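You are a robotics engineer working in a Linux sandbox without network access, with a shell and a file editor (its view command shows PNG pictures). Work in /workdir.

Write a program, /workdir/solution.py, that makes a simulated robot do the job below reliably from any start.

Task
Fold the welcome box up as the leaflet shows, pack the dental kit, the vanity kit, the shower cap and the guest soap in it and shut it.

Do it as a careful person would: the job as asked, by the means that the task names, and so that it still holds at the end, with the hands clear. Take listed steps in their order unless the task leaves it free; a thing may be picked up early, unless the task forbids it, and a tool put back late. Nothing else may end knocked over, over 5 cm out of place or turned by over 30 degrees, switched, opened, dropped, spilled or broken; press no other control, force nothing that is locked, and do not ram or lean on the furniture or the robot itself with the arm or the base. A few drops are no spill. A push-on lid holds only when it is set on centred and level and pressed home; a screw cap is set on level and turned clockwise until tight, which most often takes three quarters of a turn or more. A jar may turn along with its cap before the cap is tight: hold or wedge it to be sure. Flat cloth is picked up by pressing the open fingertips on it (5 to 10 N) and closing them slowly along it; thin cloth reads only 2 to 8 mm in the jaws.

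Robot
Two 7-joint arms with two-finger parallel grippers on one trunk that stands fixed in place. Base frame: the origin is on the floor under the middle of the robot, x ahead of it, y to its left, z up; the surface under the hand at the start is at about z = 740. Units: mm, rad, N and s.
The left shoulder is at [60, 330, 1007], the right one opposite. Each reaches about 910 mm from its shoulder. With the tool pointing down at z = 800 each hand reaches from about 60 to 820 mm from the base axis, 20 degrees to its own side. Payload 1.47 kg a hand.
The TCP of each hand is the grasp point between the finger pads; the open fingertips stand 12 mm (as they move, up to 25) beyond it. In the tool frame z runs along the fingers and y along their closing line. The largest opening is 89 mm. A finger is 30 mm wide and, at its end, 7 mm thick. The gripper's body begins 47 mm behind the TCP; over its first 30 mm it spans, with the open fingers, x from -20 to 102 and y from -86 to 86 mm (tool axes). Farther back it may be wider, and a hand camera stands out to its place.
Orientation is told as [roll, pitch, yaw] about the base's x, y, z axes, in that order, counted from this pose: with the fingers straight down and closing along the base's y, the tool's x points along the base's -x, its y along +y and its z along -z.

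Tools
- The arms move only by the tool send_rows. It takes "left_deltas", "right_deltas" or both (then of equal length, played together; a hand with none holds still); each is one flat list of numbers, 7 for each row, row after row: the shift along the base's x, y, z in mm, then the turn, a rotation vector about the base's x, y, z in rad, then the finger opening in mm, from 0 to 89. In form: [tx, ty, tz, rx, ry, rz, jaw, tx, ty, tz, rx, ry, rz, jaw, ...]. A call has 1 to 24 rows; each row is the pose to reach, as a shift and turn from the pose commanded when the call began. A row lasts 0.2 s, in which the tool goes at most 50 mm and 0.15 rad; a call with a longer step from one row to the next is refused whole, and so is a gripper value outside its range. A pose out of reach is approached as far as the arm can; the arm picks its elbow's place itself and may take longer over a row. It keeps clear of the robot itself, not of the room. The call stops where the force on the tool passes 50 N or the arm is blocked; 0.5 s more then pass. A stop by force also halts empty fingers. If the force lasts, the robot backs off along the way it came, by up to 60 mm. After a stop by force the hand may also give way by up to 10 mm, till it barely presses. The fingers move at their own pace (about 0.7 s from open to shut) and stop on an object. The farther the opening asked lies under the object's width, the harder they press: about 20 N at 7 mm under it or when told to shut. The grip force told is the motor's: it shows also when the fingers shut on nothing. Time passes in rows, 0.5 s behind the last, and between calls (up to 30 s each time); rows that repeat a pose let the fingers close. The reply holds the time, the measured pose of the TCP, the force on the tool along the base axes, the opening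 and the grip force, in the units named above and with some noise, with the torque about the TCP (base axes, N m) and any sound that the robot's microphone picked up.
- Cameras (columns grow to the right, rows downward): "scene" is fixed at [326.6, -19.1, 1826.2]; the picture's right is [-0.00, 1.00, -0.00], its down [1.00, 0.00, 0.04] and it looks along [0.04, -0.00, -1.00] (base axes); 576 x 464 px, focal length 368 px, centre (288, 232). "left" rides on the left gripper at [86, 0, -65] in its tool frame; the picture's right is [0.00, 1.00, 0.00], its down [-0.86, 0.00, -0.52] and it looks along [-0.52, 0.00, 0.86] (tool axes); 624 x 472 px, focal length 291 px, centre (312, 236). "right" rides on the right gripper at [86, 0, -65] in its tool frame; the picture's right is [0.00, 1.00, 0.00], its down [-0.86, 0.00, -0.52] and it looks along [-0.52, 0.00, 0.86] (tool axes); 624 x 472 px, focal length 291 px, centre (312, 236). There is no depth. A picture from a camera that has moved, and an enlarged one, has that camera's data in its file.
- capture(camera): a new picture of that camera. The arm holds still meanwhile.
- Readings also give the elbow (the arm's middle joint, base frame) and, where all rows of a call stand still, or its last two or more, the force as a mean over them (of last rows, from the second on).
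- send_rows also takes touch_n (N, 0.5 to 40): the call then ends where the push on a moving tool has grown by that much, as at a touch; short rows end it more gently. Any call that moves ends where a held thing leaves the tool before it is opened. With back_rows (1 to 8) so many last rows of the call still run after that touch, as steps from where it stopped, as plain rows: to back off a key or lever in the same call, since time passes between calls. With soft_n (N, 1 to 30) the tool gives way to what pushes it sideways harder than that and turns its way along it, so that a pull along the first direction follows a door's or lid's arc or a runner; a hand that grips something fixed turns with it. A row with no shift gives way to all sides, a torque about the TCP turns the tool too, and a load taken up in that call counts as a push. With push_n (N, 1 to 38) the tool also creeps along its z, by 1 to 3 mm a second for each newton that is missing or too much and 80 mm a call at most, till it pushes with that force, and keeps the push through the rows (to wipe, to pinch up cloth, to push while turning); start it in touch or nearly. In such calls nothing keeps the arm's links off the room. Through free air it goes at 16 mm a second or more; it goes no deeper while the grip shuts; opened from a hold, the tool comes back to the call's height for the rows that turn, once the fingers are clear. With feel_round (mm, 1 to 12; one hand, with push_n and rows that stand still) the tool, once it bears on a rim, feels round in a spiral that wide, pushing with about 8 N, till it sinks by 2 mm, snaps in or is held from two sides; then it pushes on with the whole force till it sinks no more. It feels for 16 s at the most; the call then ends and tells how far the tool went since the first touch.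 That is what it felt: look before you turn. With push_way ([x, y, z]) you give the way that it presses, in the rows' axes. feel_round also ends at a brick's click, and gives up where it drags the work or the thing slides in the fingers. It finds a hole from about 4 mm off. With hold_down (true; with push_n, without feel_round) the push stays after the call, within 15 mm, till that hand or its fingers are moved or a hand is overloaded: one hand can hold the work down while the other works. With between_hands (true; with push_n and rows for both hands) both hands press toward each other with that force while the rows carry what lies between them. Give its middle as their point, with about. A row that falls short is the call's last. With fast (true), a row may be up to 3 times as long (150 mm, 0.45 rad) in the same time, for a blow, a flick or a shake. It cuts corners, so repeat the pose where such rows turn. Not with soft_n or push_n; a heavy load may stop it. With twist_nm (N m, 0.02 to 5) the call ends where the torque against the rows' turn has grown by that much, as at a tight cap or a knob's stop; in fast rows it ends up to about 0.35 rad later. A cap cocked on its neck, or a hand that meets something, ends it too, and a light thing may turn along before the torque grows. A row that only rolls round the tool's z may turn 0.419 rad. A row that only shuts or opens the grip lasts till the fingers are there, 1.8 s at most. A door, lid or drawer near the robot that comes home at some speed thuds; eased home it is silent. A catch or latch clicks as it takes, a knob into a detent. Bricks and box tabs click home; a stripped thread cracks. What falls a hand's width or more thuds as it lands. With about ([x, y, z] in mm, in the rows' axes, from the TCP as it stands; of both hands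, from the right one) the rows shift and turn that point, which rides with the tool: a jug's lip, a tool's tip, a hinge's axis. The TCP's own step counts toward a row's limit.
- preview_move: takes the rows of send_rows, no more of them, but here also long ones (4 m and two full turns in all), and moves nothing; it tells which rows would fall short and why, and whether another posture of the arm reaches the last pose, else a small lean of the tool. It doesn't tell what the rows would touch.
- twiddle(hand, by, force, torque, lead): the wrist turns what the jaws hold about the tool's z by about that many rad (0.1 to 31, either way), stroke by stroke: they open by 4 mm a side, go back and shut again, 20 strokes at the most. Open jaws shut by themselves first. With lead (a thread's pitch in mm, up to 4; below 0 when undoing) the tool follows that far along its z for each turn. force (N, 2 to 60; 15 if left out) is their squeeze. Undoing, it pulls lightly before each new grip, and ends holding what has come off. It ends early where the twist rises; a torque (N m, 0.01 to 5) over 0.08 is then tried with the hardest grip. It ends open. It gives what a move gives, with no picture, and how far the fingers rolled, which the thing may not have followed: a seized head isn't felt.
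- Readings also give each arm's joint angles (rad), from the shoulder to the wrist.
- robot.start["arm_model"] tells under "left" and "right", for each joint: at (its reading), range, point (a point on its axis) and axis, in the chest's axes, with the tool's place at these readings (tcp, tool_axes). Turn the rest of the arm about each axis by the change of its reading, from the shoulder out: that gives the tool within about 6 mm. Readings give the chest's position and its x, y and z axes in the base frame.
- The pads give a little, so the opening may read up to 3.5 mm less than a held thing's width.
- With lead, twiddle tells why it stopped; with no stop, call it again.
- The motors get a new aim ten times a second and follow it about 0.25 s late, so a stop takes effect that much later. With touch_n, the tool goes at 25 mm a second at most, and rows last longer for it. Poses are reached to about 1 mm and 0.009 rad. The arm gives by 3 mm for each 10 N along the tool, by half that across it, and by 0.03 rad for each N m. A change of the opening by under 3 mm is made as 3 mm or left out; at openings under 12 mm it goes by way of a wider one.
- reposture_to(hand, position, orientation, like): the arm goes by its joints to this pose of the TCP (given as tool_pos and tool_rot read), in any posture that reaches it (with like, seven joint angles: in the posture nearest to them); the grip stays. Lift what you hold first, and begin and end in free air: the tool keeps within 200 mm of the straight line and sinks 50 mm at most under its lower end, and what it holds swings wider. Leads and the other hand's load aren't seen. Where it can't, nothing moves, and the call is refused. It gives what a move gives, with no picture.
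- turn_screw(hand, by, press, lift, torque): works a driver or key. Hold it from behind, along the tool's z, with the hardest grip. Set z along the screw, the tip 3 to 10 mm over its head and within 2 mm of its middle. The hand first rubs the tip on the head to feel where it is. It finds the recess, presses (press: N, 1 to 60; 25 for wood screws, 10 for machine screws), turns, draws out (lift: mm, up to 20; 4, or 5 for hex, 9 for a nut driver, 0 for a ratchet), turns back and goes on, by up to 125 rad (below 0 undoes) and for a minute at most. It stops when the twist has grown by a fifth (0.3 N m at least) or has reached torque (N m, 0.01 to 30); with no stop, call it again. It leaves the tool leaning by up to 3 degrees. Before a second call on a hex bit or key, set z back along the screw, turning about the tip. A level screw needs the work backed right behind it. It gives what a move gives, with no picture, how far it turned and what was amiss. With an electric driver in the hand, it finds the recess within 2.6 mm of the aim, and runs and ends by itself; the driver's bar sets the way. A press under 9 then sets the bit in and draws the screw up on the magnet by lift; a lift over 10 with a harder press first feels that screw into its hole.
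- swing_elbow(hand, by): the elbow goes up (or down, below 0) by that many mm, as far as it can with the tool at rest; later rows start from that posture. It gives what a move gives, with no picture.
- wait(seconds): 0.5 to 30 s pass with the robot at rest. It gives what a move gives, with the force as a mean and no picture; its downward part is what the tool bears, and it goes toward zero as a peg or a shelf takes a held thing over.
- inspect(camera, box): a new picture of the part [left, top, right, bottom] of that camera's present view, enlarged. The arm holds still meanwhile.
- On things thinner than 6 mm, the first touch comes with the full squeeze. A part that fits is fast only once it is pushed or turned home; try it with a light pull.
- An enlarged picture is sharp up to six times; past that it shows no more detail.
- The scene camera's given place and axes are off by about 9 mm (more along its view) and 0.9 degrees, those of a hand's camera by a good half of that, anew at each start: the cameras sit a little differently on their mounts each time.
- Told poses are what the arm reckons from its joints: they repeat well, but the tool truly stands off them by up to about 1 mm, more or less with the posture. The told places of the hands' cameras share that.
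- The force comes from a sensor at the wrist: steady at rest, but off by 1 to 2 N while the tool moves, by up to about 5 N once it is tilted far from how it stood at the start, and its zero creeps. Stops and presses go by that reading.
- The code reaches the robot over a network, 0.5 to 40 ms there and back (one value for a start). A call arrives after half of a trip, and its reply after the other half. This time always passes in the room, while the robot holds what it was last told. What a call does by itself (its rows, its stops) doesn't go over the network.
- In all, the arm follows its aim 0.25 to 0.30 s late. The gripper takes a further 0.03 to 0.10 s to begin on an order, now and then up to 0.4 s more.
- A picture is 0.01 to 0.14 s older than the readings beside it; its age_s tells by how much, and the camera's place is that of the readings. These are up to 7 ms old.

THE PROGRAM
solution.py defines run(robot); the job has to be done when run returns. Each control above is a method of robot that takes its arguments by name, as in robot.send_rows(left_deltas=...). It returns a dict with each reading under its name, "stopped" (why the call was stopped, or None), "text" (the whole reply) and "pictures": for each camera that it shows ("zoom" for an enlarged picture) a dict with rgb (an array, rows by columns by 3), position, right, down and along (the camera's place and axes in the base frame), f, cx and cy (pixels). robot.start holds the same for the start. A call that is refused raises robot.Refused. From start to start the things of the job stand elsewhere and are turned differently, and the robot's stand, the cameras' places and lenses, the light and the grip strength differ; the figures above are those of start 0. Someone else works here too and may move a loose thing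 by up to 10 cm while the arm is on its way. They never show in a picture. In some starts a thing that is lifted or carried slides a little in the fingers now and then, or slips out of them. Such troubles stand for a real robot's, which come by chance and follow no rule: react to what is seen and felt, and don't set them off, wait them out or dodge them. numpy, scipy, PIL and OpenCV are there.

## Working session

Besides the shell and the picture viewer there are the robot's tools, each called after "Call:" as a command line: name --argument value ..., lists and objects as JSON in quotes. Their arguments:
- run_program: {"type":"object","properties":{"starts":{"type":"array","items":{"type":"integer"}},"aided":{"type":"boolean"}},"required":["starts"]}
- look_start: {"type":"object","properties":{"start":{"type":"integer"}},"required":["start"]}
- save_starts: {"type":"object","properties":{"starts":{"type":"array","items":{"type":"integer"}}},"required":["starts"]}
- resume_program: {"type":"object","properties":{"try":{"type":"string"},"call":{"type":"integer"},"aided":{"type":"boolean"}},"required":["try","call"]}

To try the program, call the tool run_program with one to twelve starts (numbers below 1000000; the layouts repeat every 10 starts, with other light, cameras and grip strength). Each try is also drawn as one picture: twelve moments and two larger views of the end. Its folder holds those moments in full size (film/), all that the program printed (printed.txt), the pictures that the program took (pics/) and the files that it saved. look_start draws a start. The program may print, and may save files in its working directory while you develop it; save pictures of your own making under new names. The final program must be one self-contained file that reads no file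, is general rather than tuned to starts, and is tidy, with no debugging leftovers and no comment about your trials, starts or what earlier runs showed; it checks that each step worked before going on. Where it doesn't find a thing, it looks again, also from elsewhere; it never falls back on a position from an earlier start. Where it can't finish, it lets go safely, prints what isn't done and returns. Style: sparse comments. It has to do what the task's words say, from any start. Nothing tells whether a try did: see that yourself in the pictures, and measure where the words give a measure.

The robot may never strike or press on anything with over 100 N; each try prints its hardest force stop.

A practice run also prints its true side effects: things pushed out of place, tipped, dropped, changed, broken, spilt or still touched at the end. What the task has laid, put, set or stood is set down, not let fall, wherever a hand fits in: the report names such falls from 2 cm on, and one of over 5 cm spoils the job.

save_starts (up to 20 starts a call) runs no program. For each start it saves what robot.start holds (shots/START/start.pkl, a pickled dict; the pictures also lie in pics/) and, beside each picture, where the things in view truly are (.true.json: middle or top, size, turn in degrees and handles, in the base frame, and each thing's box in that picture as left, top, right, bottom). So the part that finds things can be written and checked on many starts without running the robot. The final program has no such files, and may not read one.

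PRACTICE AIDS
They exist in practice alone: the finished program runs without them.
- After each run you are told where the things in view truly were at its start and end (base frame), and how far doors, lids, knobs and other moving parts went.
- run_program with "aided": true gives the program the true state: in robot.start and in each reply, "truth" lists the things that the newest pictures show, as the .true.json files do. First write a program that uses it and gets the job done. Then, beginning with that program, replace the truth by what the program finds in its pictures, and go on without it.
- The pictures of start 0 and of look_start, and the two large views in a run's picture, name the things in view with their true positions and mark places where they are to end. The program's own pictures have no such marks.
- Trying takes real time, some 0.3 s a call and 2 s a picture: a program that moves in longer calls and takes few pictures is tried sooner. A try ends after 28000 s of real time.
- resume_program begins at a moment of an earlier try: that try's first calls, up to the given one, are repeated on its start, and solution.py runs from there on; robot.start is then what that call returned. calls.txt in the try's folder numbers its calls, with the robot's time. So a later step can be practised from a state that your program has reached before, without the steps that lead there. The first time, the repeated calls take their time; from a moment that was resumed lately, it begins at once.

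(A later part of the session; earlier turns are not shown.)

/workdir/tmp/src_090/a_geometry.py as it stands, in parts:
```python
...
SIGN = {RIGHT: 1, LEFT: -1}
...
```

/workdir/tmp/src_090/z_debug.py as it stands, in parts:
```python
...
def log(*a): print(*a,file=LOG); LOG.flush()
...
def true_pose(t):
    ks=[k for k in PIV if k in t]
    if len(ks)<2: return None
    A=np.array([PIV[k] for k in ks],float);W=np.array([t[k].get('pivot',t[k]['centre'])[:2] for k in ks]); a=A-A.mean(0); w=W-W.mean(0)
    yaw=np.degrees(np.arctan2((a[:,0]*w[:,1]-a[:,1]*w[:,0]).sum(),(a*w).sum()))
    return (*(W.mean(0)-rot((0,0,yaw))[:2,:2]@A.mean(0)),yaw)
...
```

```bash
cd /workdir && sed -n 420,774p src/e_job.py
```

```text
                    self.fold_ear(hand, end)
                self.stand_back(hand)
        self.stand_back(self.holder)
        self.observe(LEFT, RIGHT, folds=EARS)
        require(min(self.box[name] for name in EARS) >= 80, 'an ear is not folded in')

    def fold_ear(self, hand, end):
        arms, B, e = self.arms, self.B, 1 if end == 'back' else -1
        arms.travel({hand: ear_push(B, hand, e, 0, 48, gap=32)}, 840)
        arms.go(hand, *[ear_push(B, hand, e, a, 48) for a in range(0, 46, 15)],
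                *[ear_push(B, hand, e, a) for a in np.linspace(60, 162, 8)])
        arms.wait(3)
        arms.go(hand, *[ear_push(B, hand, e, a) for a in (144, 126, 108, 90)],
                ear_push(B, hand, e, 80, gap=6), ear_push(B, hand, e, 80, gap=6, Z=70))
        self.box[f'{hand} {end} ear'] = 88

    def hold_side(self):
        """The left hand holds its side wall upright, as a stop for the front wall."""
        arms, B = self.arms, self.B
        self.approach(LEFT, B.aim(LEFT, (101, 25, 66), pitch=-12, jaw=44))
        arms.go(LEFT, B.aim(LEFT, (101, 15, 13), pitch=-12, jaw=44),
                moved(B.aim(LEFT, (96, 15, 10), lean=-1.5, pitch=-12), jaw=30))
        require(0.8 < arms.grip(LEFT, 0) < 3.5, 'the side wall was not gripped')
        arms.bear_down(LEFT, 12)
        self.box['left side'] = 90

    def raise_front(self):
        """Bring the front wall upright, with the inner wall lying level over the ears."""
        arms, B = self.arms, self.B
        if self.box['top'] > 30:
            stages = [B.aim(RIGHT, (26, -72 - r * cos(a), r * sin(a)), roll=90, pitch=50, jaw=70, offset=(0, 35))
                      for a, r in ((35, 55), (50, 42), (70, 42), (90, 42))]
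            arms.travel({RIGHT: stages[0]})
            arms.go(RIGHT, *stages[1:], front_roll(B, 0, 31, 20, 42), least=2)
            return
        arms.travel({RIGHT: front_tip(B, -193, 15)}, 840)
        require(not arms.go(RIGHT, front_tip(B, -189, -14), front_tip(B, -175, -14), touch_n=6),
                'the finger did not get under the inner wall')
        arms.go(RIGHT, *[front_tip(B, -61.5 - 107 * cos(a), 107 * sin(a) - 14) for a in range(0, 51, 10)],
                *[front_tip(B, -69.5 - r * cos(a) - sin(a), 1 + r * sin(a) - cos(a))
                  for a, r in ((60, 88), (70, 86), (80, 84), (90, 84))])
        self.box['front'] = 47
        arms.go(RIGHT, front_roll(B, -70, 30, 26, 20), front_roll(B, -50, 30, 22, 42),
                *[front_roll(B, a, 31, 20, 42) for a in (-30, -15, 0)], least=2)
        self.box.update(top=55, inner=25)

    def squeeze_front(self):
        """Rocking the shut hand lifts the tabs over the floor; sliding it down draws them into their slots."""
        arms = self.arms
        for pitch, jaw in [(0, 8), (0, 2)] + [(7, 2), (-1, 2)] * 5:
            gap = min(arms.width(RIGHT), 14)
            pose = front_tip(self.B, gap - 71.5, 10 + gap * sin(pitch), pitch, gap, back=0)
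            arms.go(RIGHT, moved(pose, jaw=jaw), least=4)
            if pitch <= 0 and jaw == 2 and arms.width(RIGHT) < 8:
                arms.push_home(RIGHT, 25)
                self.box.update({'front': 90, 'top': 85, 'inner': 95, 'right side': 90})
                return

    def fold_front(self):
        """Raise the front wall, roll the inner wall over the ears and squeeze it home."""
        arms = self.arms
        if self.box['front'] > 78:
            return
        if not is_near(self.B, front_station(self.edge), 18, 10):
            self.slide_to(RIGHT, front_station(self.edge))
            self.stand_back(RIGHT)
            self.observe(LEFT, RIGHT)
        self.hold_side()
        self.observe(RIGHT)
        B = self.B
        self.raise_front()
        for stage in ((15, 32, 18), (30, 33, 14), (45, 35, 8), (60, 36, 3)):
            arms.go(RIGHT, front_roll(B, *stage), least=2)
        for Z, jaw in ((17, 25), (10, 21)):
            arms.go(RIGHT, front_tip(B, jaw - 71.5, Z, 0, jaw, back=0), least=2)
        self.squeeze_front()
        arms.grip(RIGHT, 25)
        arms.lift(RIGHT)
        arms.grip(LEFT, 30)
        arms.lift(LEFT, 75)
        self.stand_back(LEFT, RIGHT)
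        self.observe(LEFT, RIGHT, folds=['front'])
        require(self.box['front'] > 78, 'the front wall did not stay folded')

    def grip_front(self, grip, y=0):
        """The left hand takes the front wall and slides the box to where the lid is within reach."""
        arms, B, goal = self.arms, self.B, lid_station(self.edge, y)
        self.approach(LEFT, grip(B, 50, 32))
        arms.go(LEFT, grip(B, 0, 32), moved(grip(B), jaw=32))
        require(4.5 < arms.grip(LEFT, 0) < 9, 'the front wall was not gripped')
        arms.go(LEFT, grip(goal), step=10, least=3, carrying=True)
        self.box.update(x=goal.origin[0], y=goal.origin[1], yaw=goal.yaw)

    def lock_tabs(self):
        """Press the front wall's top until both tabs have clicked into the floor."""
        arms = self.arms
        self.box.update(top=90, inner=90)
        for X, force in ((10, 25), (52, 30), (-52, 30)):
            over = self.B.aim(RIGHT, (X, -67.5, 62), roll=90)
            self.approach(RIGHT, over)
            require(arms.go(RIGHT, moved(over, -14 * UP), step=2, touch_n=3), "the front wall's top was not felt")
            arms.push_home(RIGHT, 10, force)
            arms.lift(RIGHT, 30)
            self.stand_back(RIGHT)
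            self.observe(LEFT, RIGHT)
            if arms.clicks >= 2:
                return
        self.grip_front(wall_grip)
        arms.push_home(LEFT, 38)  # draws the tabs into their slots for the next try
        arms.grip(LEFT, 25)
        raise Trouble('the tabs did not click')

    def lift_lid(self):
        """Tip the tray to get a hand around the right wing, and set it back while the lid is raised."""
        arms, B, back = self.arms, self.B, self.box['back']

        def tipped(a):
            return B.hinged((0, -70.5, 0), (a, 0, 0))

        def pull(tray, a):
            """Taut and leaning back, so that the back wall's crease gives and not the lid's."""
            return lid_grip(tray.lid(a).tilted(-5).shifted(0, 2, 0), RIGHT, 107)

        arms.go(LEFT, *[wall_grip(tipped(a)) for a in range(5, 26, 5)], carrying=True)
        L = tipped(25).lid(back).tilted(self.box['lid'])
        arms.go(RIGHT, lid_grip(L, RIGHT, 182, 60), lid_grip(L, RIGHT, 107, 60), moved(lid_grip(L, RIGHT, 107), jaw=60))
        require(0.8 < arms.grip(RIGHT, 0) < 3.5, 'the wing was not gripped')
        shares = np.arange(1, 7) / 6
        arms.move({LEFT: [wall_grip(tipped(25 * (1 - t))) for t in shares],
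                   RIGHT: [pull(tipped(25 * (1 - t)), back + (45 - back) * t) for t in shares]}, least=2, carrying=True)
        arms.go(RIGHT, *[pull(B, a) for a in range(52, 85, 8)], lid_grip(B.lid(90), RIGHT, 107), carrying=True)

    def raise_lid(self):
        """Ends with the lid upright in the right hand."""
        self.grip_front(wall_grip)
        arms, B, back, lid = self.arms, self.B, self.box['back'], self.box['lid']
        if back + 0.6 * lid < 30:
            self.lift_lid()
            arms.grip(RIGHT, 14)
            arms.go(RIGHT, moved(lid_grip(B.lid(90), RIGHT, 64.5), jaw=14))
            require(0.8 < arms.grip(RIGHT, 0) < 3.5, 'the lid was not gripped')
        else:
            way = [B.lid(back + (90 - back) * t).tilted(lid * (1 - t)) for t in np.linspace(0, 1, 8)]
            arms.go(RIGHT, lid_grip(way[0], RIGHT, 182, 50), lid_grip(way[0], RIGHT, 64.5, 50))
            require(0.8 < arms.grip(RIGHT, 0) < 12, 'the lid was not gripped')
            arms.go(RIGHT, *[lid_grip(L, RIGHT, 64.5) for L in way], carrying=True)
        arms.grip(LEFT, 30)
        arms.lift(LEFT)

    def fold_flap(self, L):
        """The flap is bent only lightly: its spring is what keeps the box shut."""
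        self.arms.go(LEFT, flap_push(L, 60, 95, 30), flap_push(L, 0, 70, 12), flap_push(L, 0, gap=12),
                     *[flap_push(L, a) for a in (0, 15, 30, 45, 60, 75, 90, 100, 112)])
        self.arms.go(LEFT, flap_push(L, 90), flap_push(L, 70, gap=40))

    def fold_wings(self, L):
        """Each wing is bent while the other hand pinches the lid; a long pinch would overfold the left one."""
        arms = self.arms

        def approach(hand):
            return wing_push(L, hand, 0, 90, gap=12), wing_push(L, hand, 0, 32, gap=12)

        def bend(hand, jaw):
            return ([wing_push(L, hand, a) for a in (0, 34, 68, 101, 135)]
                    + [wing_hold(L, hand, 34, 52), wing_hold(L, hand, jaw)])

        arms.go(LEFT, (L.point(-200, 130, 110), *arms.goal[LEFT][1:]), *approach(LEFT), *bend(LEFT, 22))
        require(arms.width(LEFT) < 25, 'the left wing was not folded')
        arms.grip(RIGHT, 40)
        arms.go(RIGHT, lid_grip(L, RIGHT, 182, 40), *approach(RIGHT))
        arms.move({LEFT: [lid_grip(L, LEFT, 44)] * 9 + [wing_hold(L, LEFT, 22)],
                   RIGHT: [approach(RIGHT)[1], *bend(RIGHT, 18)]})
        require(arms.width(RIGHT) < 21, 'the right wing was not folded')
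        arms.wait(6)

    def lid_is_folded(self):
        return self.box['back'] > 20 and self.box['flap'] > 30 and min(self.box[name] for name in WINGS) > 84

    def fold_lid(self):
        if self.lid_is_folded():
            return
        self.raise_lid()
        arms, B = self.arms, self.B
        self.box['back'] = 36
        if self.box['flap'] <= 30:
            self.fold_flap(B.lid(90))
            self.box['flap'] = 54
        self.fold_wings(B.lid(90))
        self.box.update(dict.fromkeys(WINGS, 93))
        arms.move({hand: [wing_hold(B.lid(a), hand, arms.goal[hand][2]) for a in (80, 70, 60, 50, 42)]
                   + [wing_hold(B.lid(42), hand, jaw, 54) for jaw in (30, 40, 50, 60)]
                   + [wing_hold(B.lid(42), hand, 60, 170)] for hand in SIGN})
        self.stand_back(LEFT, RIGHT)
        self.observe(LEFT, RIGHT, folds=LID + WINGS)
        require(self.lid_is_folded(), 'a fold of the lid did not hold')

    # ------------------------------------------------------------ shutting

    def leave_front(self):
        arms, B = self.arms, self.B
        arms.grip(LEFT, 18)
        arms.go(LEFT, corner_grip(B, 0, 18), corner_grip(B, 45, 18), B.aim(LEFT, (180, -85, 100), 90, 25, jaw=18),
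                back_stop(B, 180, 60, 100))

    def bring_lid_over(self):
        """The right hand raises the lid while the left one holds the box, and brings it over until the wings are in."""
        arms, B, rest = self.arms, self.B, min(self.box['back'] + 0.7 * self.box['lid'], 70)
        start, arc = under_lid(B, rest - 7), lid_arc(B)
        arms.go(RIGHT, moved(start, B.way(110, 0, 60)), moved(start, B.way(90, 0, 0)), start,
                *[under_lid(B, a) for a in np.linspace(rest + 3, 80, 5)])
        arms.go(RIGHT, *arc[:5])
        self.leave_front()
        for i in range(5, len(arc)):
            if arms.go(RIGHT, arc[i], touch_n=12):
                arms.go(RIGHT, *arc[i - 1::-1])
                raise Trouble('the wings did not go into the box')

    def bring_lid_back(self):
        """A lid whose crease is bent is pushed at its foot, against the right hand, or its wings meet the ears."""
        arms, B, back, lid = self.arms, self.B, self.box['back'], self.box['lid']
        way = [lid_push(B, back + (90 - back) * t, lid + 10 * t, 13) for t in np.linspace(0, 1, 5)]
        gap = 25 + 100 * max(cos(back + lid), 0)
        self.leave_front()
        arms.go(RIGHT, front_stop(B, 20, 110), front_stop(B, 10, 25), front_stop(B, 0, 25))
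        arms.go(LEFT, *[moved(way[0], B.way(X, gap, Z)) for X, Z in ((-110, 60), (-80, 0), (0, 0))])
        way += [lid_push(B, 90, 58, 40), lid_push(B, 90, 57, 85)]
        require(not arms.go(LEFT, *way, step=5, touch_n=10), 'the lid did not come over')
        arms.go(RIGHT, front_stop(B, 25, 40), front_stop(B, 25, 140), self.lookout(RIGHT))
        self.box.update(back=90, lid=55)
        self.observe(RIGHT)
        require(is_near(self.B, B, 15, 5), 'the box slid away')
        arc = [lid_cradle(self.B, *stage) for stage in ((128, 35), (144, 40), (148, 60), (150, 78))]
        arms.go(RIGHT, moved(arc[0], B.way(100, 0, 40)), *arc)

    def tuck_flap(self):
        """With the left hand behind the box, bend the flap in and lower it; further in if it meets the wall."""
        arms, B = self.arms, self.B
        arms.go(LEFT, back_stop(B, -35, 40, 80), back_stop(B, -35, 10, 32))
        arms.go(LEFT, back_stop(B, -35, 0, 32), least=3)
        for flap in (110, 119, 128):
            arms.go(RIGHT, lid_cradle(B, 152, flap - 16), lid_cradle(B, 154, flap), least=2)
            if not arms.go(RIGHT, lid_cradle(B, 160, flap), lid_cradle(B, 164, flap - 4, 22), step=3, touch_n=4):
                break
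        else:
            arms.go(LEFT, back_stop(B, -35, 60, 32), back_stop(B, 180, 60, 100))
            arms.go(RIGHT, *lid_arc(B)[::-1])
            raise Trouble('the flap did not go into the box')
        arms.go(RIGHT, *[lid_cradle(B, a, flap, 22) for a, flap in ((165, 80), (166, 50), (168, 30))])
        arms.go(LEFT, back_stop(B, -35, 15, 32), back_stop(B, 10, 15, 100))

    def press_lid(self):
        arms, B = self.arms, self.B
        arms.travel({LEFT: B.aim(LEFT, (15, -30, 80), roll=90, lean=12)})
        arms.go(LEFT, B.aim(LEFT, (15, -30, 56), roll=90, lean=12), step=4, touch_n=8)

    def lid_is_down(self, angle):
        return self.box['back'] + self.box['lid'] > angle and self.box['flap'] > 70

    def shut(self):
        arms = self.arms
        self.observe(LEFT, RIGHT, folds=LID)
        if self.lid_is_down(160):
            self.press_lid()
        else:
            self.grip_front(corner_grip)
            if self.box['lid'] < 10 or self.box['back'] + self.box['lid'] < 38:
                self.bring_lid_over()
            else:
                self.bring_lid_back()
            self.tuck_flap()
            self.press_lid()
            free = moved(arms.goal[RIGHT], 25 * UP)
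            arms.go(RIGHT, free, moved(free, self.B.way(100, 0, 0)), least=2)
        arms.wait(8)  # the crease sets while it is held
        arms.go(LEFT, moved(arms.goal[LEFT], 17 * UP), least=4)
        self.stand_back(LEFT, RIGHT)
        self.observe(LEFT, RIGHT, folds=LID)
        require(self.lid_is_down(174), 'the lid did not stay shut')

    # ------------------------------------------------------------ the whole

    def draw_back(self, hand):
        """Put down what the hand holds, open it and withdraw it along the fingers."""
        arms = self.arms
        arms.sync(hand)
        P, Q, _ = arms.goal[hand]
        if hand in self.held:
            self.items[self.held.pop(hand)] = {'x': P[0], 'y': P[1], 'z': 0, 'yaw': Frame(P, Q).yaw}
            if self.holds(hand):
                arms.go(hand, moved(arms.goal[hand], (TABLE + 25 - P[2]) * UP), step=4, touch_n=2.5)
        if P[2] < TABLE + 200:
            arms.grip(hand, min(arms.width(hand) + 16, 89))
            arms.go(hand, moved(arms.goal[hand], -80 * Q[:, 2]))
            arms.sync(hand)
        self.stand_back(hand)

    def pull_in(self, hand):
        """Free an arm that is at full stretch."""
        here = self.arms.goal[hand]
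        self.arms.go(hand, moved(here, 20 * UP + 100 * unit(vec(60, -SIGN[hand] * 330, 1007) - here[0])))
        self.stand_back(hand)

    def swing_back(self, hand):
        require(self.arms.pose(hand)[0][2] > TABLE + 100, 'it is too low to swing away')
        self.arms.swing_to(hand, self.lookout(hand))

    def let_go(self):
        """Get both hands clear; one may have to wait for the other, or be at the end of a joint."""
        self.holder = None
        busy = [RIGHT, LEFT]
        for way in (self.draw_back, self.draw_back, self.stand_back, self.pull_in, self.swing_back):
            for hand in busy[:]:
                try:
                    way(hand)
                    busy.remove(hand)
                except Trouble as trouble:
                    print(f'Drawing back the {hand} hand: {trouble}.')
        return not busy

    def steps(self):
        """Label, action, and the folds to look at afresh before it is tried again."""
        return [
            ('survey the table', self.survey, None),
            ('make room', self.clear_way, []),
            ('fold up the sides', self.fold_sides, SIDES),
            ('fold in the ears', self.fold_ears, EARS),
            ('fold the front wall', self.fold_front, ['front']),
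            ('lock its tabs', self.lock_tabs, []),
            ('fold the back wall, wings and flap', self.fold_lid, LID + WINGS),
            *[(f'pack the {name}', lambda name=name: self.pack(name), []) for name in ITEMS],
            ('shut the box', self.shut, None),
        ]

    def attempt(self, label, action, folds, tries=4):
        for i in range(tries):
            try:
                if i and folds is not None:
                    self.observe(LEFT, RIGHT, folds=folds)
                action()
                return True
            except Trouble as trouble:
                print(f'Trying to {label}: {trouble}.')
                if not self.let_go():
                    break
        return False


def run(robot):
    job = Job(robot)
    steps = job.steps()
    for i, step in enumerate(steps):
        if not job.attempt(*step):
            print('Not done: ' + '; '.join(label for label, _, _ in steps[i:]) + '.')
            return
    print('The box is folded, packed and shut.')
```

```bash
cd /workdir && for s in 131 133 137; do echo == $s; cat runs/090_start$s/printed.txt | cut -c1-300; done; ls runs/090_start133; head -40 runs/090_start133/calls.txt | cut -c1-250
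```

```text
== 131
Trying to survey the table: the hand cameras' pictures of the blank disagree.
The box is folded, packed and shut.
== 133
Trying to survey the table: a move ended early (right hand out of reach, approached as far as the arm can).
Drawing back the right hand: a move ended early (right hand out of reach, approached as far as the arm can).
Drawing back the right hand: a move ended early (right hand out of reach, approached as far as the arm can).
Drawing back the right hand: a move ended early (right hand out of reach, approached as far as the arm can).
Drawing back the right hand: a move ended early (right hand out of reach, approached as far as the arm can).
Trying to pack the shower cap: the grip was lost.
The box is folded, packed and shut.
== 137
Trying to fold in the ears: the box's floor was not felt.
Trying to fold in the ears: an ear is not folded in.
Trying to pack the vanity kit: the grip was lost.
The box is folded, packed and shut.
calls.txt
film
film.png
pics
printed.txt
solution.py
1 2.5 s send_rows
2 2.5 s capture
3 3.1 s inspect
4 5.7 s send_rows
5 5.7 s capture
6 7.1 s send_rows
7 7.1 s capture
8 8.0 s send_rows
9 8.0 s capture
10 8.8 s send_rows
11 8.8 s capture
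12 9.6 s send_rows
13 10.3 s send_rows
14 15.7 s send_rows
15 17.8 s send_rows
16 18.5 s send_rows
17 19.3 s send_rows
18 20.4 s send_rows
19 21.6 s send_rows
20 24.8 s reposture_to
21 30.1 s send_rows
22 32.7 s send_rows
23 32.7 s capture
24 33.2 s inspect
25 35.9 s send_rows
26 35.9 s capture
27 41.2 s send_rows
28 42.0 s send_rows
29 42.0 s capture
30 44.3 s send_rows
31 44.3 s capture
32 48.0 s send_rows
33 48.1 s capture
34 49.4 s send_rows
35 52.9 s send_rows
36 52.9 s capture
37 59.1 s send_rows
38 59.8 s send_rows
39 59.8 s capture
40 61.7 s send_rows
```

```bash
cd /workdir && cat build.py src/z_debug.py && ./build.py dev stop=1 && head -30 runs/090_start131/calls.txt
```

```text
#!/usr/bin/env python3
# build.py final | dev [tries=N] [stop=N] [resume=RUNDIR:STEP]
import sys,glob,pickle,py_compile
src=''.join(open(f).read() for f in sorted(glob.glob('/workdir/src/[a-y]_*.py')))
if sys.argv[1]=='dev':
    src+=open('/workdir/src/z_debug.py').read(); o=dict(a.split('=') for a in sys.argv[2:])
    if 'tries' in o: src+=f"TRIES={o['tries']}\n"
    if 'stop' in o: src+=f"STOP_AFTER={o['stop']}\n"
    if 'resume' in o:
        d,k=o['resume'].split(':'); s=pickle.load(open(f'/workdir/runs/{d}/snaps.pkl','rb'))[int(k)]; src+=f'RESUME={s!r}\n'; print('resume try',d,'call',s['call'])
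    if 'extra' in o: src+=open(o['extra']).read()
open('/workdir/solution.py','w').write(src); py_compile.compile('/workdir/solution.py',doraise=True)

# ======== DEV ONLY ========
import pickle, traceback
RESUME = None
TRIES = 1
FINE = 0
STOP_AFTER = None
SHORT = {'front':'front wall','top':'wall top','inner':'inner wall','back':'back wall','flap':'lid flap','left wing':'left lid wing','right wing':'right lid wing'}
PIV={'left side':(-96,0),'right side':(96,0),'front wall':(0,-69.5),'back wall':(0,69.5),'welcome box':(0,0)}
LOG=open('log.txt','w'); JL=open('joints.txt','w'); NC=[0]; TR={}; LAST={}
def log(*a): print(*a,file=LOG); LOG.flush()
def ab(k): return ''.join(w[0] for w in k.split()).upper() if ' ' in k else k[:3]
def true_angles(t): return {k:t[SHORT.get(k,k)]['now'] for k in FLAT if SHORT.get(k,k) in t}
def true_pose(t):
    ks=[k for k in PIV if k in t]
    if len(ks)<2: return None
    A=np.array([PIV[k] for k in ks],float);W=np.array([t[k].get('pivot',t[k]['centre'])[:2] for k in ks]); a=A-A.mean(0); w=W-W.mean(0)
    yaw=np.degrees(np.arctan2((a[:,0]*w[:,1]-a[:,1]*w[:,0]).sum(),(a*w).sum()))
    return (*(W.mean(0)-rot((0,0,yaw))[:2,:2]@A.mean(0)),yaw)
_call=Arms.call
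def call(self,control,**kw):
    r=_call(self,control,**kw); NC[0]+=1
    t={x['name'].replace('welcome box ',''):x for x in r.get('truth',[])}; TR.update(t)
    who=[f.name for f in traceback.extract_stack() if f.name not in('call','send','move','go','travel','run','attempt','<module>','<lambda>','wrapper','dev_run','_run_code','_run_module_as_main')][-2:]
    o=f"{NC[0]} {self.reply['clock']:.1f} {control[:4]} {'/'.join(who)}"
    for h in SIGN:
        if h+'_deltas' in kw: o+=f" |{h[0]} {np.round(r[h+'_tool_pos']).astype(int).tolist()} F={np.round(r[h+'_contact_force'],1).tolist()} w={r[h+'_gripper_width']}"+(f" g={r[h+'_gripper_force']}" if r[h+'_gripper_force']>2 else '')
    if control in('send_rows','wait'):
        A={k:round(v) for k,v in true_angles(t).items()}; o+=' '+' '.join(f'{ab(k)}={v}' for k,v in A.items() if abs(v-LAST.get(k,0))>=2)
        LAST.update({k:v for k,v in A.items() if abs(v-LAST.get(k,0))>=2})
        p=true_pose(t)
        if FINE and p: o+=f' BOX={np.round(p,1).tolist()} '+'/'.join(str(true_angles(t).get(k)) for k in('back','lid','flap'))
        if FINE and 'right_deltas' in kw: o+=' j7=%.2f'%r['right_joint angles'][6]; R0=self.goal[RIGHT][1]; o+=' rot=%.3f'%np.linalg.norm(rotvec(self.pose(RIGHT)[1]@(Rotation.from_rotvec(kw['right_deltas'][-4:-1]).as_matrix()@R0).T))
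    for k in r:
        if 'reach' in k or 'heard' in k: o+=f' NOTE {k[:5]} {r[k]}'
    if r.get('stopped'): o+=' STOP '+r['stopped'][:110]
    log(o)
    if control in('send_rows','reposture_to'): print(NC[0],who[-1:],*[h[0]+str(np.round(r[h+'_joint angles'],1).tolist()) for h in SIGN if h+'_deltas' in kw or kw.get('hand')==h],file=JL); JL.flush()
    return r
Arms.call=call
_obs=Job.observe; OBS=[]
def observe(self,*hands,folds=()):
    before=dict(self.box); TR.clear(); n0=NC[0]
    try: box=_obs(self,*hands,folds=folds)
    finally: OBS.append(dict(n0=n0,n1=NC[0],before=before,after=dict(self.box),folds=folds,truth=dict(TR),hands=hands,solids={h:self.arms.solids(h) for h in SIGN},mounts=dict(self.eyes.mounts))); pickle.dump(OBS,open('obs.pkl','wb'))
    p=true_pose(TR); A=true_angles(TR)
    log('   OBS',np.round([box['x'],box['y'],box['yaw']],1).tolist(),'err',p and np.round([box['x']-p[0],box['y']-p[1],wrap(box['yaw']-p[2])],1).tolist(),' '.join(f"{ab(k)}={box[k]:.0f}/{A.get(k,np.nan):.0f}" for k in FLAT if k in folds or abs(box[k]-A.get(k,box[k]))>6))
    return box
Job.observe=observe
_find=find_item
def find_item(view,name,region,z=0.0,least=0.55):
    f=_find(view,name,region,z,least); t=TR.get(name)
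    if z==12: return f
    log('   ITEM',name,view.camera,f and (np.round([f['x'],f['y'],f['yaw'],f['score'],f['share']],2).tolist(), t and np.round([f['x']-t['centre'][0],f['y']-t['centre'][1],wrap(f['yaw']-t['yaw'],180),t['tilt']],1).tolist()))
    return f
_tum=find_tumbled; TUM=[]
def find_tumbled(views,name,region):
    import time; t0=time.process_time(); f=_tum(views,name,region); t=TR.get(name)
    TUM.append(dict(n=NC[0],name=name,region=region,truth=t,hidden=[v.hidden for v in views],mounts=dict(views[0].mounts),cam=views[0].camera,pics=[dict(rgb=v.rgb.astype(np.uint8),position=v.told.origin,right=v.told.R[:,0],down=v.told.R[:,1],along=v.told.R[:,2],f=v.f,cx=v.centre[0],cy=v.centre[1]) for v in views])); pickle.dump(TUM,open('tum.pkl','wb'))
    log('   TUMB',name,f and (np.round([f['yaw'],f['pitch'],f['roll'],f['share']],2).tolist(),'tilt',round(item_tilt(name,f)),'err',t and (item_frame(name,f).origin-t['centre']).round().tolist()),'true',t and (t['yaw'],t['tilt']),f'{time.process_time()-t0:.1f}s')
    return f
_off=Job.offset_in_hand
def offset_in_hand(self,hand,name):
    o=_off(self,hand,name); t=TR.get(name); P=self.arms.pose(hand)[0]
    log('   INHAND',name,o.round(1).tolist(),t and ((vec(*t['centre'])-P+UP*(8+tip_length(ITEMS[name][1])-ITEMS[name][2]/2)).round(1).tolist(),t['tilt']))
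    return o
Job.offset_in_hand=offset_in_hand
def run(robot):
    job=Job(robot); steps=job.steps(); first=0; SN={}
    if RESUME:
        first=RESUME['step']; NC[0]=RESUME['call']; job.box,job.items,job.edge,job.edge_slope,job.holder=RESUME['job']; job.eyes.mounts.update(RESUME['mounts'])
        job.arms.goal={h:(np.array(p),np.array(q),j) for h,(p,q,j) in RESUME['goal'].items()}; job.eyes.capture('scene')
    for i,(label,step,folds) in list(enumerate(steps))[first:]:
        pl=lambda d:d and {k:float(v) for k,v in d.items()}
        SN[i]=dict(step=i,call=NC[0],job=(pl(job.box),{k:pl(v) for k,v in job.items.items()},job.edge and float(job.edge),float(job.edge_slope),job.holder),mounts=pl(job.eyes.mounts),goal={h:(p.tolist(),q.tolist(),float(j)) for h,(p,q,j) in job.arms.goal.items()})
        pickle.dump(SN,open('snaps.pkl','wb')); log('=====',i,label,'call',NC[0])
        if not job.attempt(label,step,folds,TRIES): print('Not done:',label); break
        if STOP_AFTER==i: break
    job.eyes.capture('scene'); job.eyes.capture(RIGHT); job.eyes.capture(LEFT)
    print('end',{ab(k):round(v) for k,v in true_angles(TR).items()})
    log('END',{ab(k):round(v) for k,v in true_angles(TR).items()},{n:(job.B.local(vec(*TR[n]['centre'])).round().tolist(),TR[n]['tilt']) for n in ITEMS if n in TR})
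1 2.4 s send_rows
2 2.4 s capture
3 2.9 s inspect
4 5.5 s send_rows
5 5.6 s capture
6 10.9 s send_rows
7 11.7 s send_rows
8 11.7 s capture
9 13.6 s send_rows
10 13.7 s capture
11 16.7 s send_rows
12 16.7 s capture
13 18.1 s send_rows
14 21.6 s reposture_to
15 24.3 s send_rows
16 24.4 s capture
17 29.7 s send_rows
18 30.5 s send_rows
19 30.5 s capture
20 33.0 s send_rows
21 33.1 s capture
22 36.8 s send_rows
23 36.9 s capture
24 39.0 s send_rows
25 41.1 s reposture_to
26 42.8 s send_rows
27 43.5 s send_rows
28 49.6 s send_rows
29 52.2 s send_rows
30 52.2 s capture
```

```bash
cd /workdir && mkdir -p exp && cat > exp/x_survey.py <<'EOF'
_fb=fit_box
def fit_box(views,*a,**k):
    s,share=_fb(views,*a,**k)
    if len(views)>3 or views[0].camera=='scene' and len(views)==1:
        p=true_pose(TR)
        log('   FIT',len(views),round(share,3),np.round([s['x'],s['y'],s['yaw']],1).tolist(),'true',p and np.round(p,1).tolist(), {h:[round(s.get((h,i),0),1) for i in range(8)] for h in SIGN})
    return s,share
EOF
./build.py dev stop=0 tries=4 extra=exp/x_survey.py
```

```text
(no output)
```

Call:
run_program --starts '[131,133,115]' --aided true

```text
start 131: the program ran to its end; ended at 45 s after 28 calls; force stops 0; side effects: none; picture: runs/091_start131/film.png
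truly, at the start (base frame, mm): welcome box middle [532.0, -37.0, 741.0], turned -99.0 degrees; dental kit middle [653.0, -294.0, 749.0], turned -50.0 degrees; welcome box inside top [533.0, -37.0, 742.0], turned -99.0 degrees; vanity kit middle [532.0, -319.0, 749.0], turned 63.0 degrees; shower cap middle [671.0, 207.0, 749.0], turned -153.0 degrees; guest soap middle [515.0, 182.0, 749.0], turned 1.0 degrees; welcome box left front ear middle [455.0, 98.0, 741.0], turned to -0.0 degrees (shut 90.0, open 0.0); welcome box right back ear middle [608.0, -171.0, 741.0], turned to 0.0 degrees (shut 90.0, open 0.0); welcome box left side middle [551.0, 84.0, 741.0], turned to 0.0 degrees (shut 90.0, open 0.0); welcome box right side middle [514.0, -157.0, 741.0], turned to 0.0 degrees (shut 90.0, open 0.0); welcome box right lid wing middle [704.0, -177.0, 741.0], turned to 0.0 degrees (shut 90.0, open 0.0); welcome box wall top middle [410.0, -18.0, 741.0], turned to -0.0 degrees (shut 90.0, open 0.0); welcome box front wall middle [438.0, -22.0, 741.0], turned to -0.0 degrees (shut 90.0, open 0.0); welcome box inner wall middle [382.0, -14.0, 741.0], turned to -0.0 degrees (shut 90.0, open 0.0); welcome box right front ear middle [418.0, -142.0, 741.0], turned to -0.0 degrees (shut 90.0, open 0.0); welcome box left back ear middle [645.0, 69.0, 741.0], turned to 0.0 degrees (shut 90.0, open 0.0)
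truly, at the end (base frame, mm): welcome box middle [532.0, -37.0, 741.0], turned -99.0 degrees; dental kit middle [653.0, -294.0, 749.0], turned -50.0 degrees; welcome box inside top [533.0, -37.0, 742.0], turned -99.0 degrees; vanity kit middle [532.0, -319.0, 749.0], turned 63.0 degrees; shower cap middle [671.0, 207.0, 749.0], turned -153.0 degrees; guest soap middle [515.0, 182.0, 749.0], turned 1.0 degrees; welcome box right back ear middle [608.0, -171.0, 741.0], turned to 0.0 degrees (shut 90.0, open 0.0); welcome box right side middle [514.0, -157.0, 741.0], turned to 0.0 degrees (shut 90.0, open 0.0); welcome box right lid wing middle [704.0, -177.0, 741.0], turned to 0.0 degrees (shut 90.0, open 0.0); welcome box left side middle [551.0, 84.0, 741.0], turned to 0.0 degrees (shut 90.0, open 0.0); welcome box right front ear middle [418.0, -142.0, 741.0], turned to -0.0 degrees (shut 90.0, open 0.0); welcome box left front ear middle [455.0, 98.0, 741.0], turned to -0.0 degrees (shut 90.0, open 0.0); welcome box left back ear middle [645.0, 69.0, 741.0], turned to 0.0 degrees (shut 90.0, open 0.0); welcome box back wall middle [627.0, -51.0, 741.0], turned to -0.0 degrees (shut 90.0, open 0.0); welcome box lid middle [718.0, -65.0, 741.0], turned to 0.0 degrees (shut 90.0, open 0.0); welcome box front wall middle [438.0, -22.0, 741.0], turned to -0.0 degrees (shut 90.0, open 0.0)
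truly, parts that move: welcome box left front ear turns from 90 (shut) to 0 (open) degrees: -0 at the start, -0 to -0 on the way, -0 at the end; welcome box right back ear turns from 90 (shut) to 0 (open) degrees: 0 at the start, 0 to 0 on the way, 0 at the end; welcome box left side turns from 90 (shut) to 0 (open) degrees: 0 at the start, 0 to 0 on the way, 0 at the end; welcome box right side turns from 90 (shut) to 0 (open) degrees: 0 at the start, 0 to 0 on the way, 0 at the end; welcome box right lid wing turns from 90 (shut) to 0 (open) degrees: 0 at the start, 0 to 0 on the way, 0 at the end; welcome box wall top turns from 90 (shut) to 0 (open) degrees: -0 at the start, -0 to -0 on the way, -0 at the end; welcome box front wall turns from 90 (shut) to 0 (open) degrees: -0 at the start, -0 to -0 on the way, -0 at the end; welcome box inner wall turns from 90 (shut) to 0 (open) degrees: -0 at the start, -0 to -0 on the way, -0 at the end
end {'fro': 0, 'top': 0, 'inn': 0, 'bac': 0, 'lid': 0, 'fla': 0, 'RS': 0, 'RW': 0, 'RFE': 0, 'RBE': 0, 'LS': 0, 'LW': 0, 'LFE': 0, 'LBE': 0}

start 133: the program ran to its end; ended at 72 s after 48 calls; force stops 0; side effects: none; picture: runs/091_start133/film.png
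truly, at the start (base frame, mm): welcome box middle [527.0, -48.0, 741.0], turned -83.0 degrees; dental kit middle [467.0, -350.0, 749.0], turned -90.0 degrees; welcome box inside top [528.0, -48.0, 742.0], turned -83.0 degrees; vanity kit middle [619.0, -374.0, 749.0], turned -93.0 degrees; shower cap middle [488.0, 225.0, 749.0], turned 31.0 degrees; guest soap middle [665.0, 168.0, 749.0], turned -113.0 degrees; welcome box left front ear middle [417.0, 62.0, 741.0], turned to -0.0 degrees (shut 90.0, open 0.0); welcome box left side middle [513.0, 73.0, 741.0], turned to 0.0 degrees (shut 90.0, open 0.0); welcome box right front ear middle [445.0, -180.0, 741.0], turned to -0.0 degrees (shut 90.0, open 0.0); welcome box right side middle [541.0, -169.0, 741.0], turned to 0.0 degrees (shut 90.0, open 0.0); welcome box left back ear middle [607.0, 84.0, 741.0], turned to 0.0 degrees (shut 90.0, open 0.0); welcome box front wall middle [432.0, -59.0, 741.0], turned to -0.0 degrees (shut 90.0, open 0.0); welcome box wall top middle [404.0, -62.0, 741.0], turned to -0.0 degrees (shut 90.0, open 0.0); welcome box inner wall middle [376.0, -66.0, 741.0], turned to -0.0 degrees (shut 90.0, open 0.0); welcome box right back ear middle [636.0, -158.0, 741.0], turned to 0.0 degrees (shut 90.0, open 0.0); welcome box back wall middle [622.0, -37.0, 741.0], turned to -0.0 degrees (shut 90.0, open 0.0)
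truly, at the end (base frame, mm): welcome box middle [527.0, -48.0, 741.0], turned -83.0 degrees; dental kit middle [467.0, -350.0, 749.0], turned -90.0 degrees; welcome box inside top [528.0, -48.0, 742.0], turned -83.0 degrees; vanity kit middle [619.0, -374.0, 749.0], turned -93.0 degrees; shower cap middle [488.0, 225.0, 749.0], turned 31.0 degrees; guest soap middle [665.0, 168.0, 749.0], turned -113.0 degrees; welcome box right side middle [541.0, -169.0, 741.0], turned to 0.0 degrees (shut 90.0, open 0.0); welcome box right back ear middle [636.0, -158.0, 741.0], turned to 0.0 degrees (shut 90.0, open 0.0); welcome box right front ear middle [445.0, -180.0, 741.0], turned to -0.0 degrees (shut 90.0, open 0.0); welcome box left back ear middle [607.0, 84.0, 741.0], turned to 0.0 degrees (shut 90.0, open 0.0); welcome box left side middle [513.0, 73.0, 741.0], turned to 0.0 degrees (shut 90.0, open 0.0); welcome box right lid wing middle [730.0, -138.0, 741.0], turned to 0.0 degrees (shut 90.0, open 0.0); welcome box left lid wing middle [704.0, 86.0, 741.0], turned to 0.0 degrees (shut 90.0, open 0.0); welcome box back wall middle [622.0, -37.0, 741.0], turned to -0.0 degrees (shut 90.0, open 0.0); welcome box front wall middle [432.0, -59.0, 741.0], turned to -0.0 degrees (shut 90.0, open 0.0); welcome box left front ear middle [417.0, 62.0, 741.0], turned to -0.0 degrees (shut 90.0, open 0.0)
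truly, parts that move: welcome box left front ear turns from 90 (shut) to 0 (open) degrees: -0 at the start, -0 to -0 on the way, -0 at the end; welcome box left side turns from 90 (shut) to 0 (open) degrees: 0 at the start, 0 to 0 on the way, 0 at the end; welcome box right front ear turns from 90 (shut) to 0 (open) degrees: -0 at the start, -0 to -0 on the way, -0 at the end; welcome box right side turns from 90 (shut) to 0 (open) degrees: 0 at the start, 0 to 0 on the way, 0 at the end; welcome box left back ear turns from 90 (shut) to 0 (open) degrees: 0 at the start, 0 to 0 on the way, 0 at the end; welcome box front wall turns from 90 (shut) to 0 (open) degrees: -0 at the start, -0 to -0 on the way, -0 at the end; welcome box wall top turns from 90 (shut) to 0 (open) degrees: -0 at the start, -0 to -0 on the way, -0 at the end; welcome box inner wall turns from 90 (shut) to 0 (open) degrees: -0 at the start, -0 to -0 on the way, -0 at the end
Trying to survey the table: a move ended early (right hand out of reach, approached as far as the arm can).
Drawing back the right hand: a move ended early (right hand out of reach, approached as far as the arm can).
Drawing back the right hand: a move ended early (right hand out of reach, approached as far as the arm can).
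Drawing back the right hand: a move ended early (right hand out of reach, approached as far as the arm can).
Drawing back the right hand: a move ended early (right hand out of reach, approached as far as the arm can).
end {'fro': 0, 'top': 0, 'inn': 0, 'bac': 0, 'lid': 0, 'fla': 0, 'RS': 0, 'RW': 0, 'RFE': 0, 'RBE': 0, 'LS': 0, 'LW': 0, 'LFE': 0, 'LBE': 0}

start 115: the program ran to its end; ended at 86 s after 57 calls; force stops 0; side effects: none; picture: runs/091_start115/film.png
truly, at the start (base frame, mm): welcome box middle [653.0, 84.0, 741.0], turned 71.0 degrees; dental kit middle [479.0, -176.0, 749.0], turned -160.0 degrees; welcome box inside top [652.0, 84.0, 742.0], turned 71.0 degrees; vanity kit middle [625.0, -197.0, 749.0], turned -35.0 degrees; shower cap middle [620.0, 325.0, 749.0], turned 107.0 degrees; guest soap middle [487.0, 339.0, 749.0], turned -20.0 degrees; welcome box left lid wing middle [436.0, 39.0, 741.0], turned to 0.0 degrees (shut 90.0, open 0.0); welcome box left back ear middle [524.0, -1.0, 741.0], turned to 0.0 degrees (shut 90.0, open 0.0); welcome box left side middle [614.0, -32.0, 741.0], turned to 0.0 degrees (shut 90.0, open 0.0); welcome box lid middle [475.0, 144.0, 741.0], turned to 0.0 degrees (shut 90.0, open 0.0); welcome box lid flap middle [392.0, 172.0, 741.0], turned to 0.0 degrees (shut 90.0, open 0.0); welcome box back wall middle [563.0, 115.0, 741.0], turned to -0.0 degrees (shut 90.0, open 0.0)
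truly, at the end (base frame, mm): welcome box middle [653.0, 84.0, 741.0], turned 71.0 degrees; dental kit middle [479.0, -176.0, 749.0], turned -160.0 degrees; welcome box inside top [652.0, 84.0, 742.0], turned 71.0 degrees; vanity kit middle [625.0, -197.0, 749.0], turned -35.0 degrees; shower cap middle [620.0, 325.0, 749.0], turned 107.0 degrees; guest soap middle [487.0, 339.0, 749.0], turned -20.0 degrees; welcome box right back ear middle [602.0, 230.0, 741.0], turned to 0.0 degrees (shut 90.0, open 0.0); welcome box right lid wing middle [508.0, 252.0, 741.0], turned to 0.0 degrees (shut 90.0, open 0.0); welcome box lid middle [475.0, 144.0, 741.0], turned to 0.0 degrees (shut 90.0, open 0.0); welcome box back wall middle [563.0, 115.0, 741.0], turned to -0.0 degrees (shut 90.0, open 0.0); welcome box right side middle [692.0, 200.0, 741.0], turned to 0.0 degrees (shut 90.0, open 0.0); welcome box lid flap middle [392.0, 172.0, 741.0], turned to 0.0 degrees (shut 90.0, open 0.0); welcome box left side middle [614.0, -32.0, 741.0], turned to 0.0 degrees (shut 90.0, open 0.0); welcome box left front ear middle [706.0, -62.0, 741.0], turned to -0.0 degrees (shut 90.0, open 0.0); welcome box right front ear middle [784.0, 169.0, 741.0], turned to -0.0 degrees (shut 90.0, open 0.0); welcome box left lid wing middle [436.0, 39.0, 741.0], turned to 0.0 degrees (shut 90.0, open 0.0)
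truly, parts that move: welcome box left lid wing turns from 90 (shut) to 0 (open) degrees: 0 at the start, 0 to 0 on the way, 0 at the end; welcome box left back ear turns from 90 (shut) to 0 (open) degrees: 0 at the start, 0 to 0 on the way, 0 at the end; welcome box left side turns from 90 (shut) to 0 (open) degrees: 0 at the start, 0 to 0 on the way, 0 at the end; welcome box lid turns from 90 (shut) to 0 (open) degrees: 0 at the start, 0 to 0 on the way, 0 at the end; welcome box lid flap turns from 90 (shut) to 0 (open) degrees: 0 at the start, 0 to 0 on the way, 0 at the end; welcome box back wall turns from 90 (shut) to 0 (open) degrees: -0 at the start, -0 to -0 on the way, -0 at the end; welcome box right lid wing turns from 90 (shut) to 0 (open) degrees: 0 at the start, 0 to 0 on the way, 0 at the end; welcome box right back ear turns from 90 (shut) to 0 (open) degrees: 0 at the start, 0 to 0 on the way, 0 at the end
Trying to survey the table: a move ended early (left hand out of reach, approached as far as the arm can).
Drawing back the left hand: a move ended early (left hand out of reach, approached as far as the arm can).
Drawing back the left hand: a move ended early (left hand out of reach, approached as far as the arm can).
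Drawing back the left hand: a move ended early (left hand out of reach, approached as far as the arm can).
Drawing back the left hand: a move ended early (left hand out of reach, approached as far as the arm can).
end {'fro': 0, 'top': 0, 'inn': 0, 'bac': 0, 'lid': 0, 'fla': 0, 'RS': 0, 'RW': 0, 'RFE': 0, 'RBE': 0, 'LS': 0, 'LW': 0, 'LFE': 0, 'LBE': 0}
```

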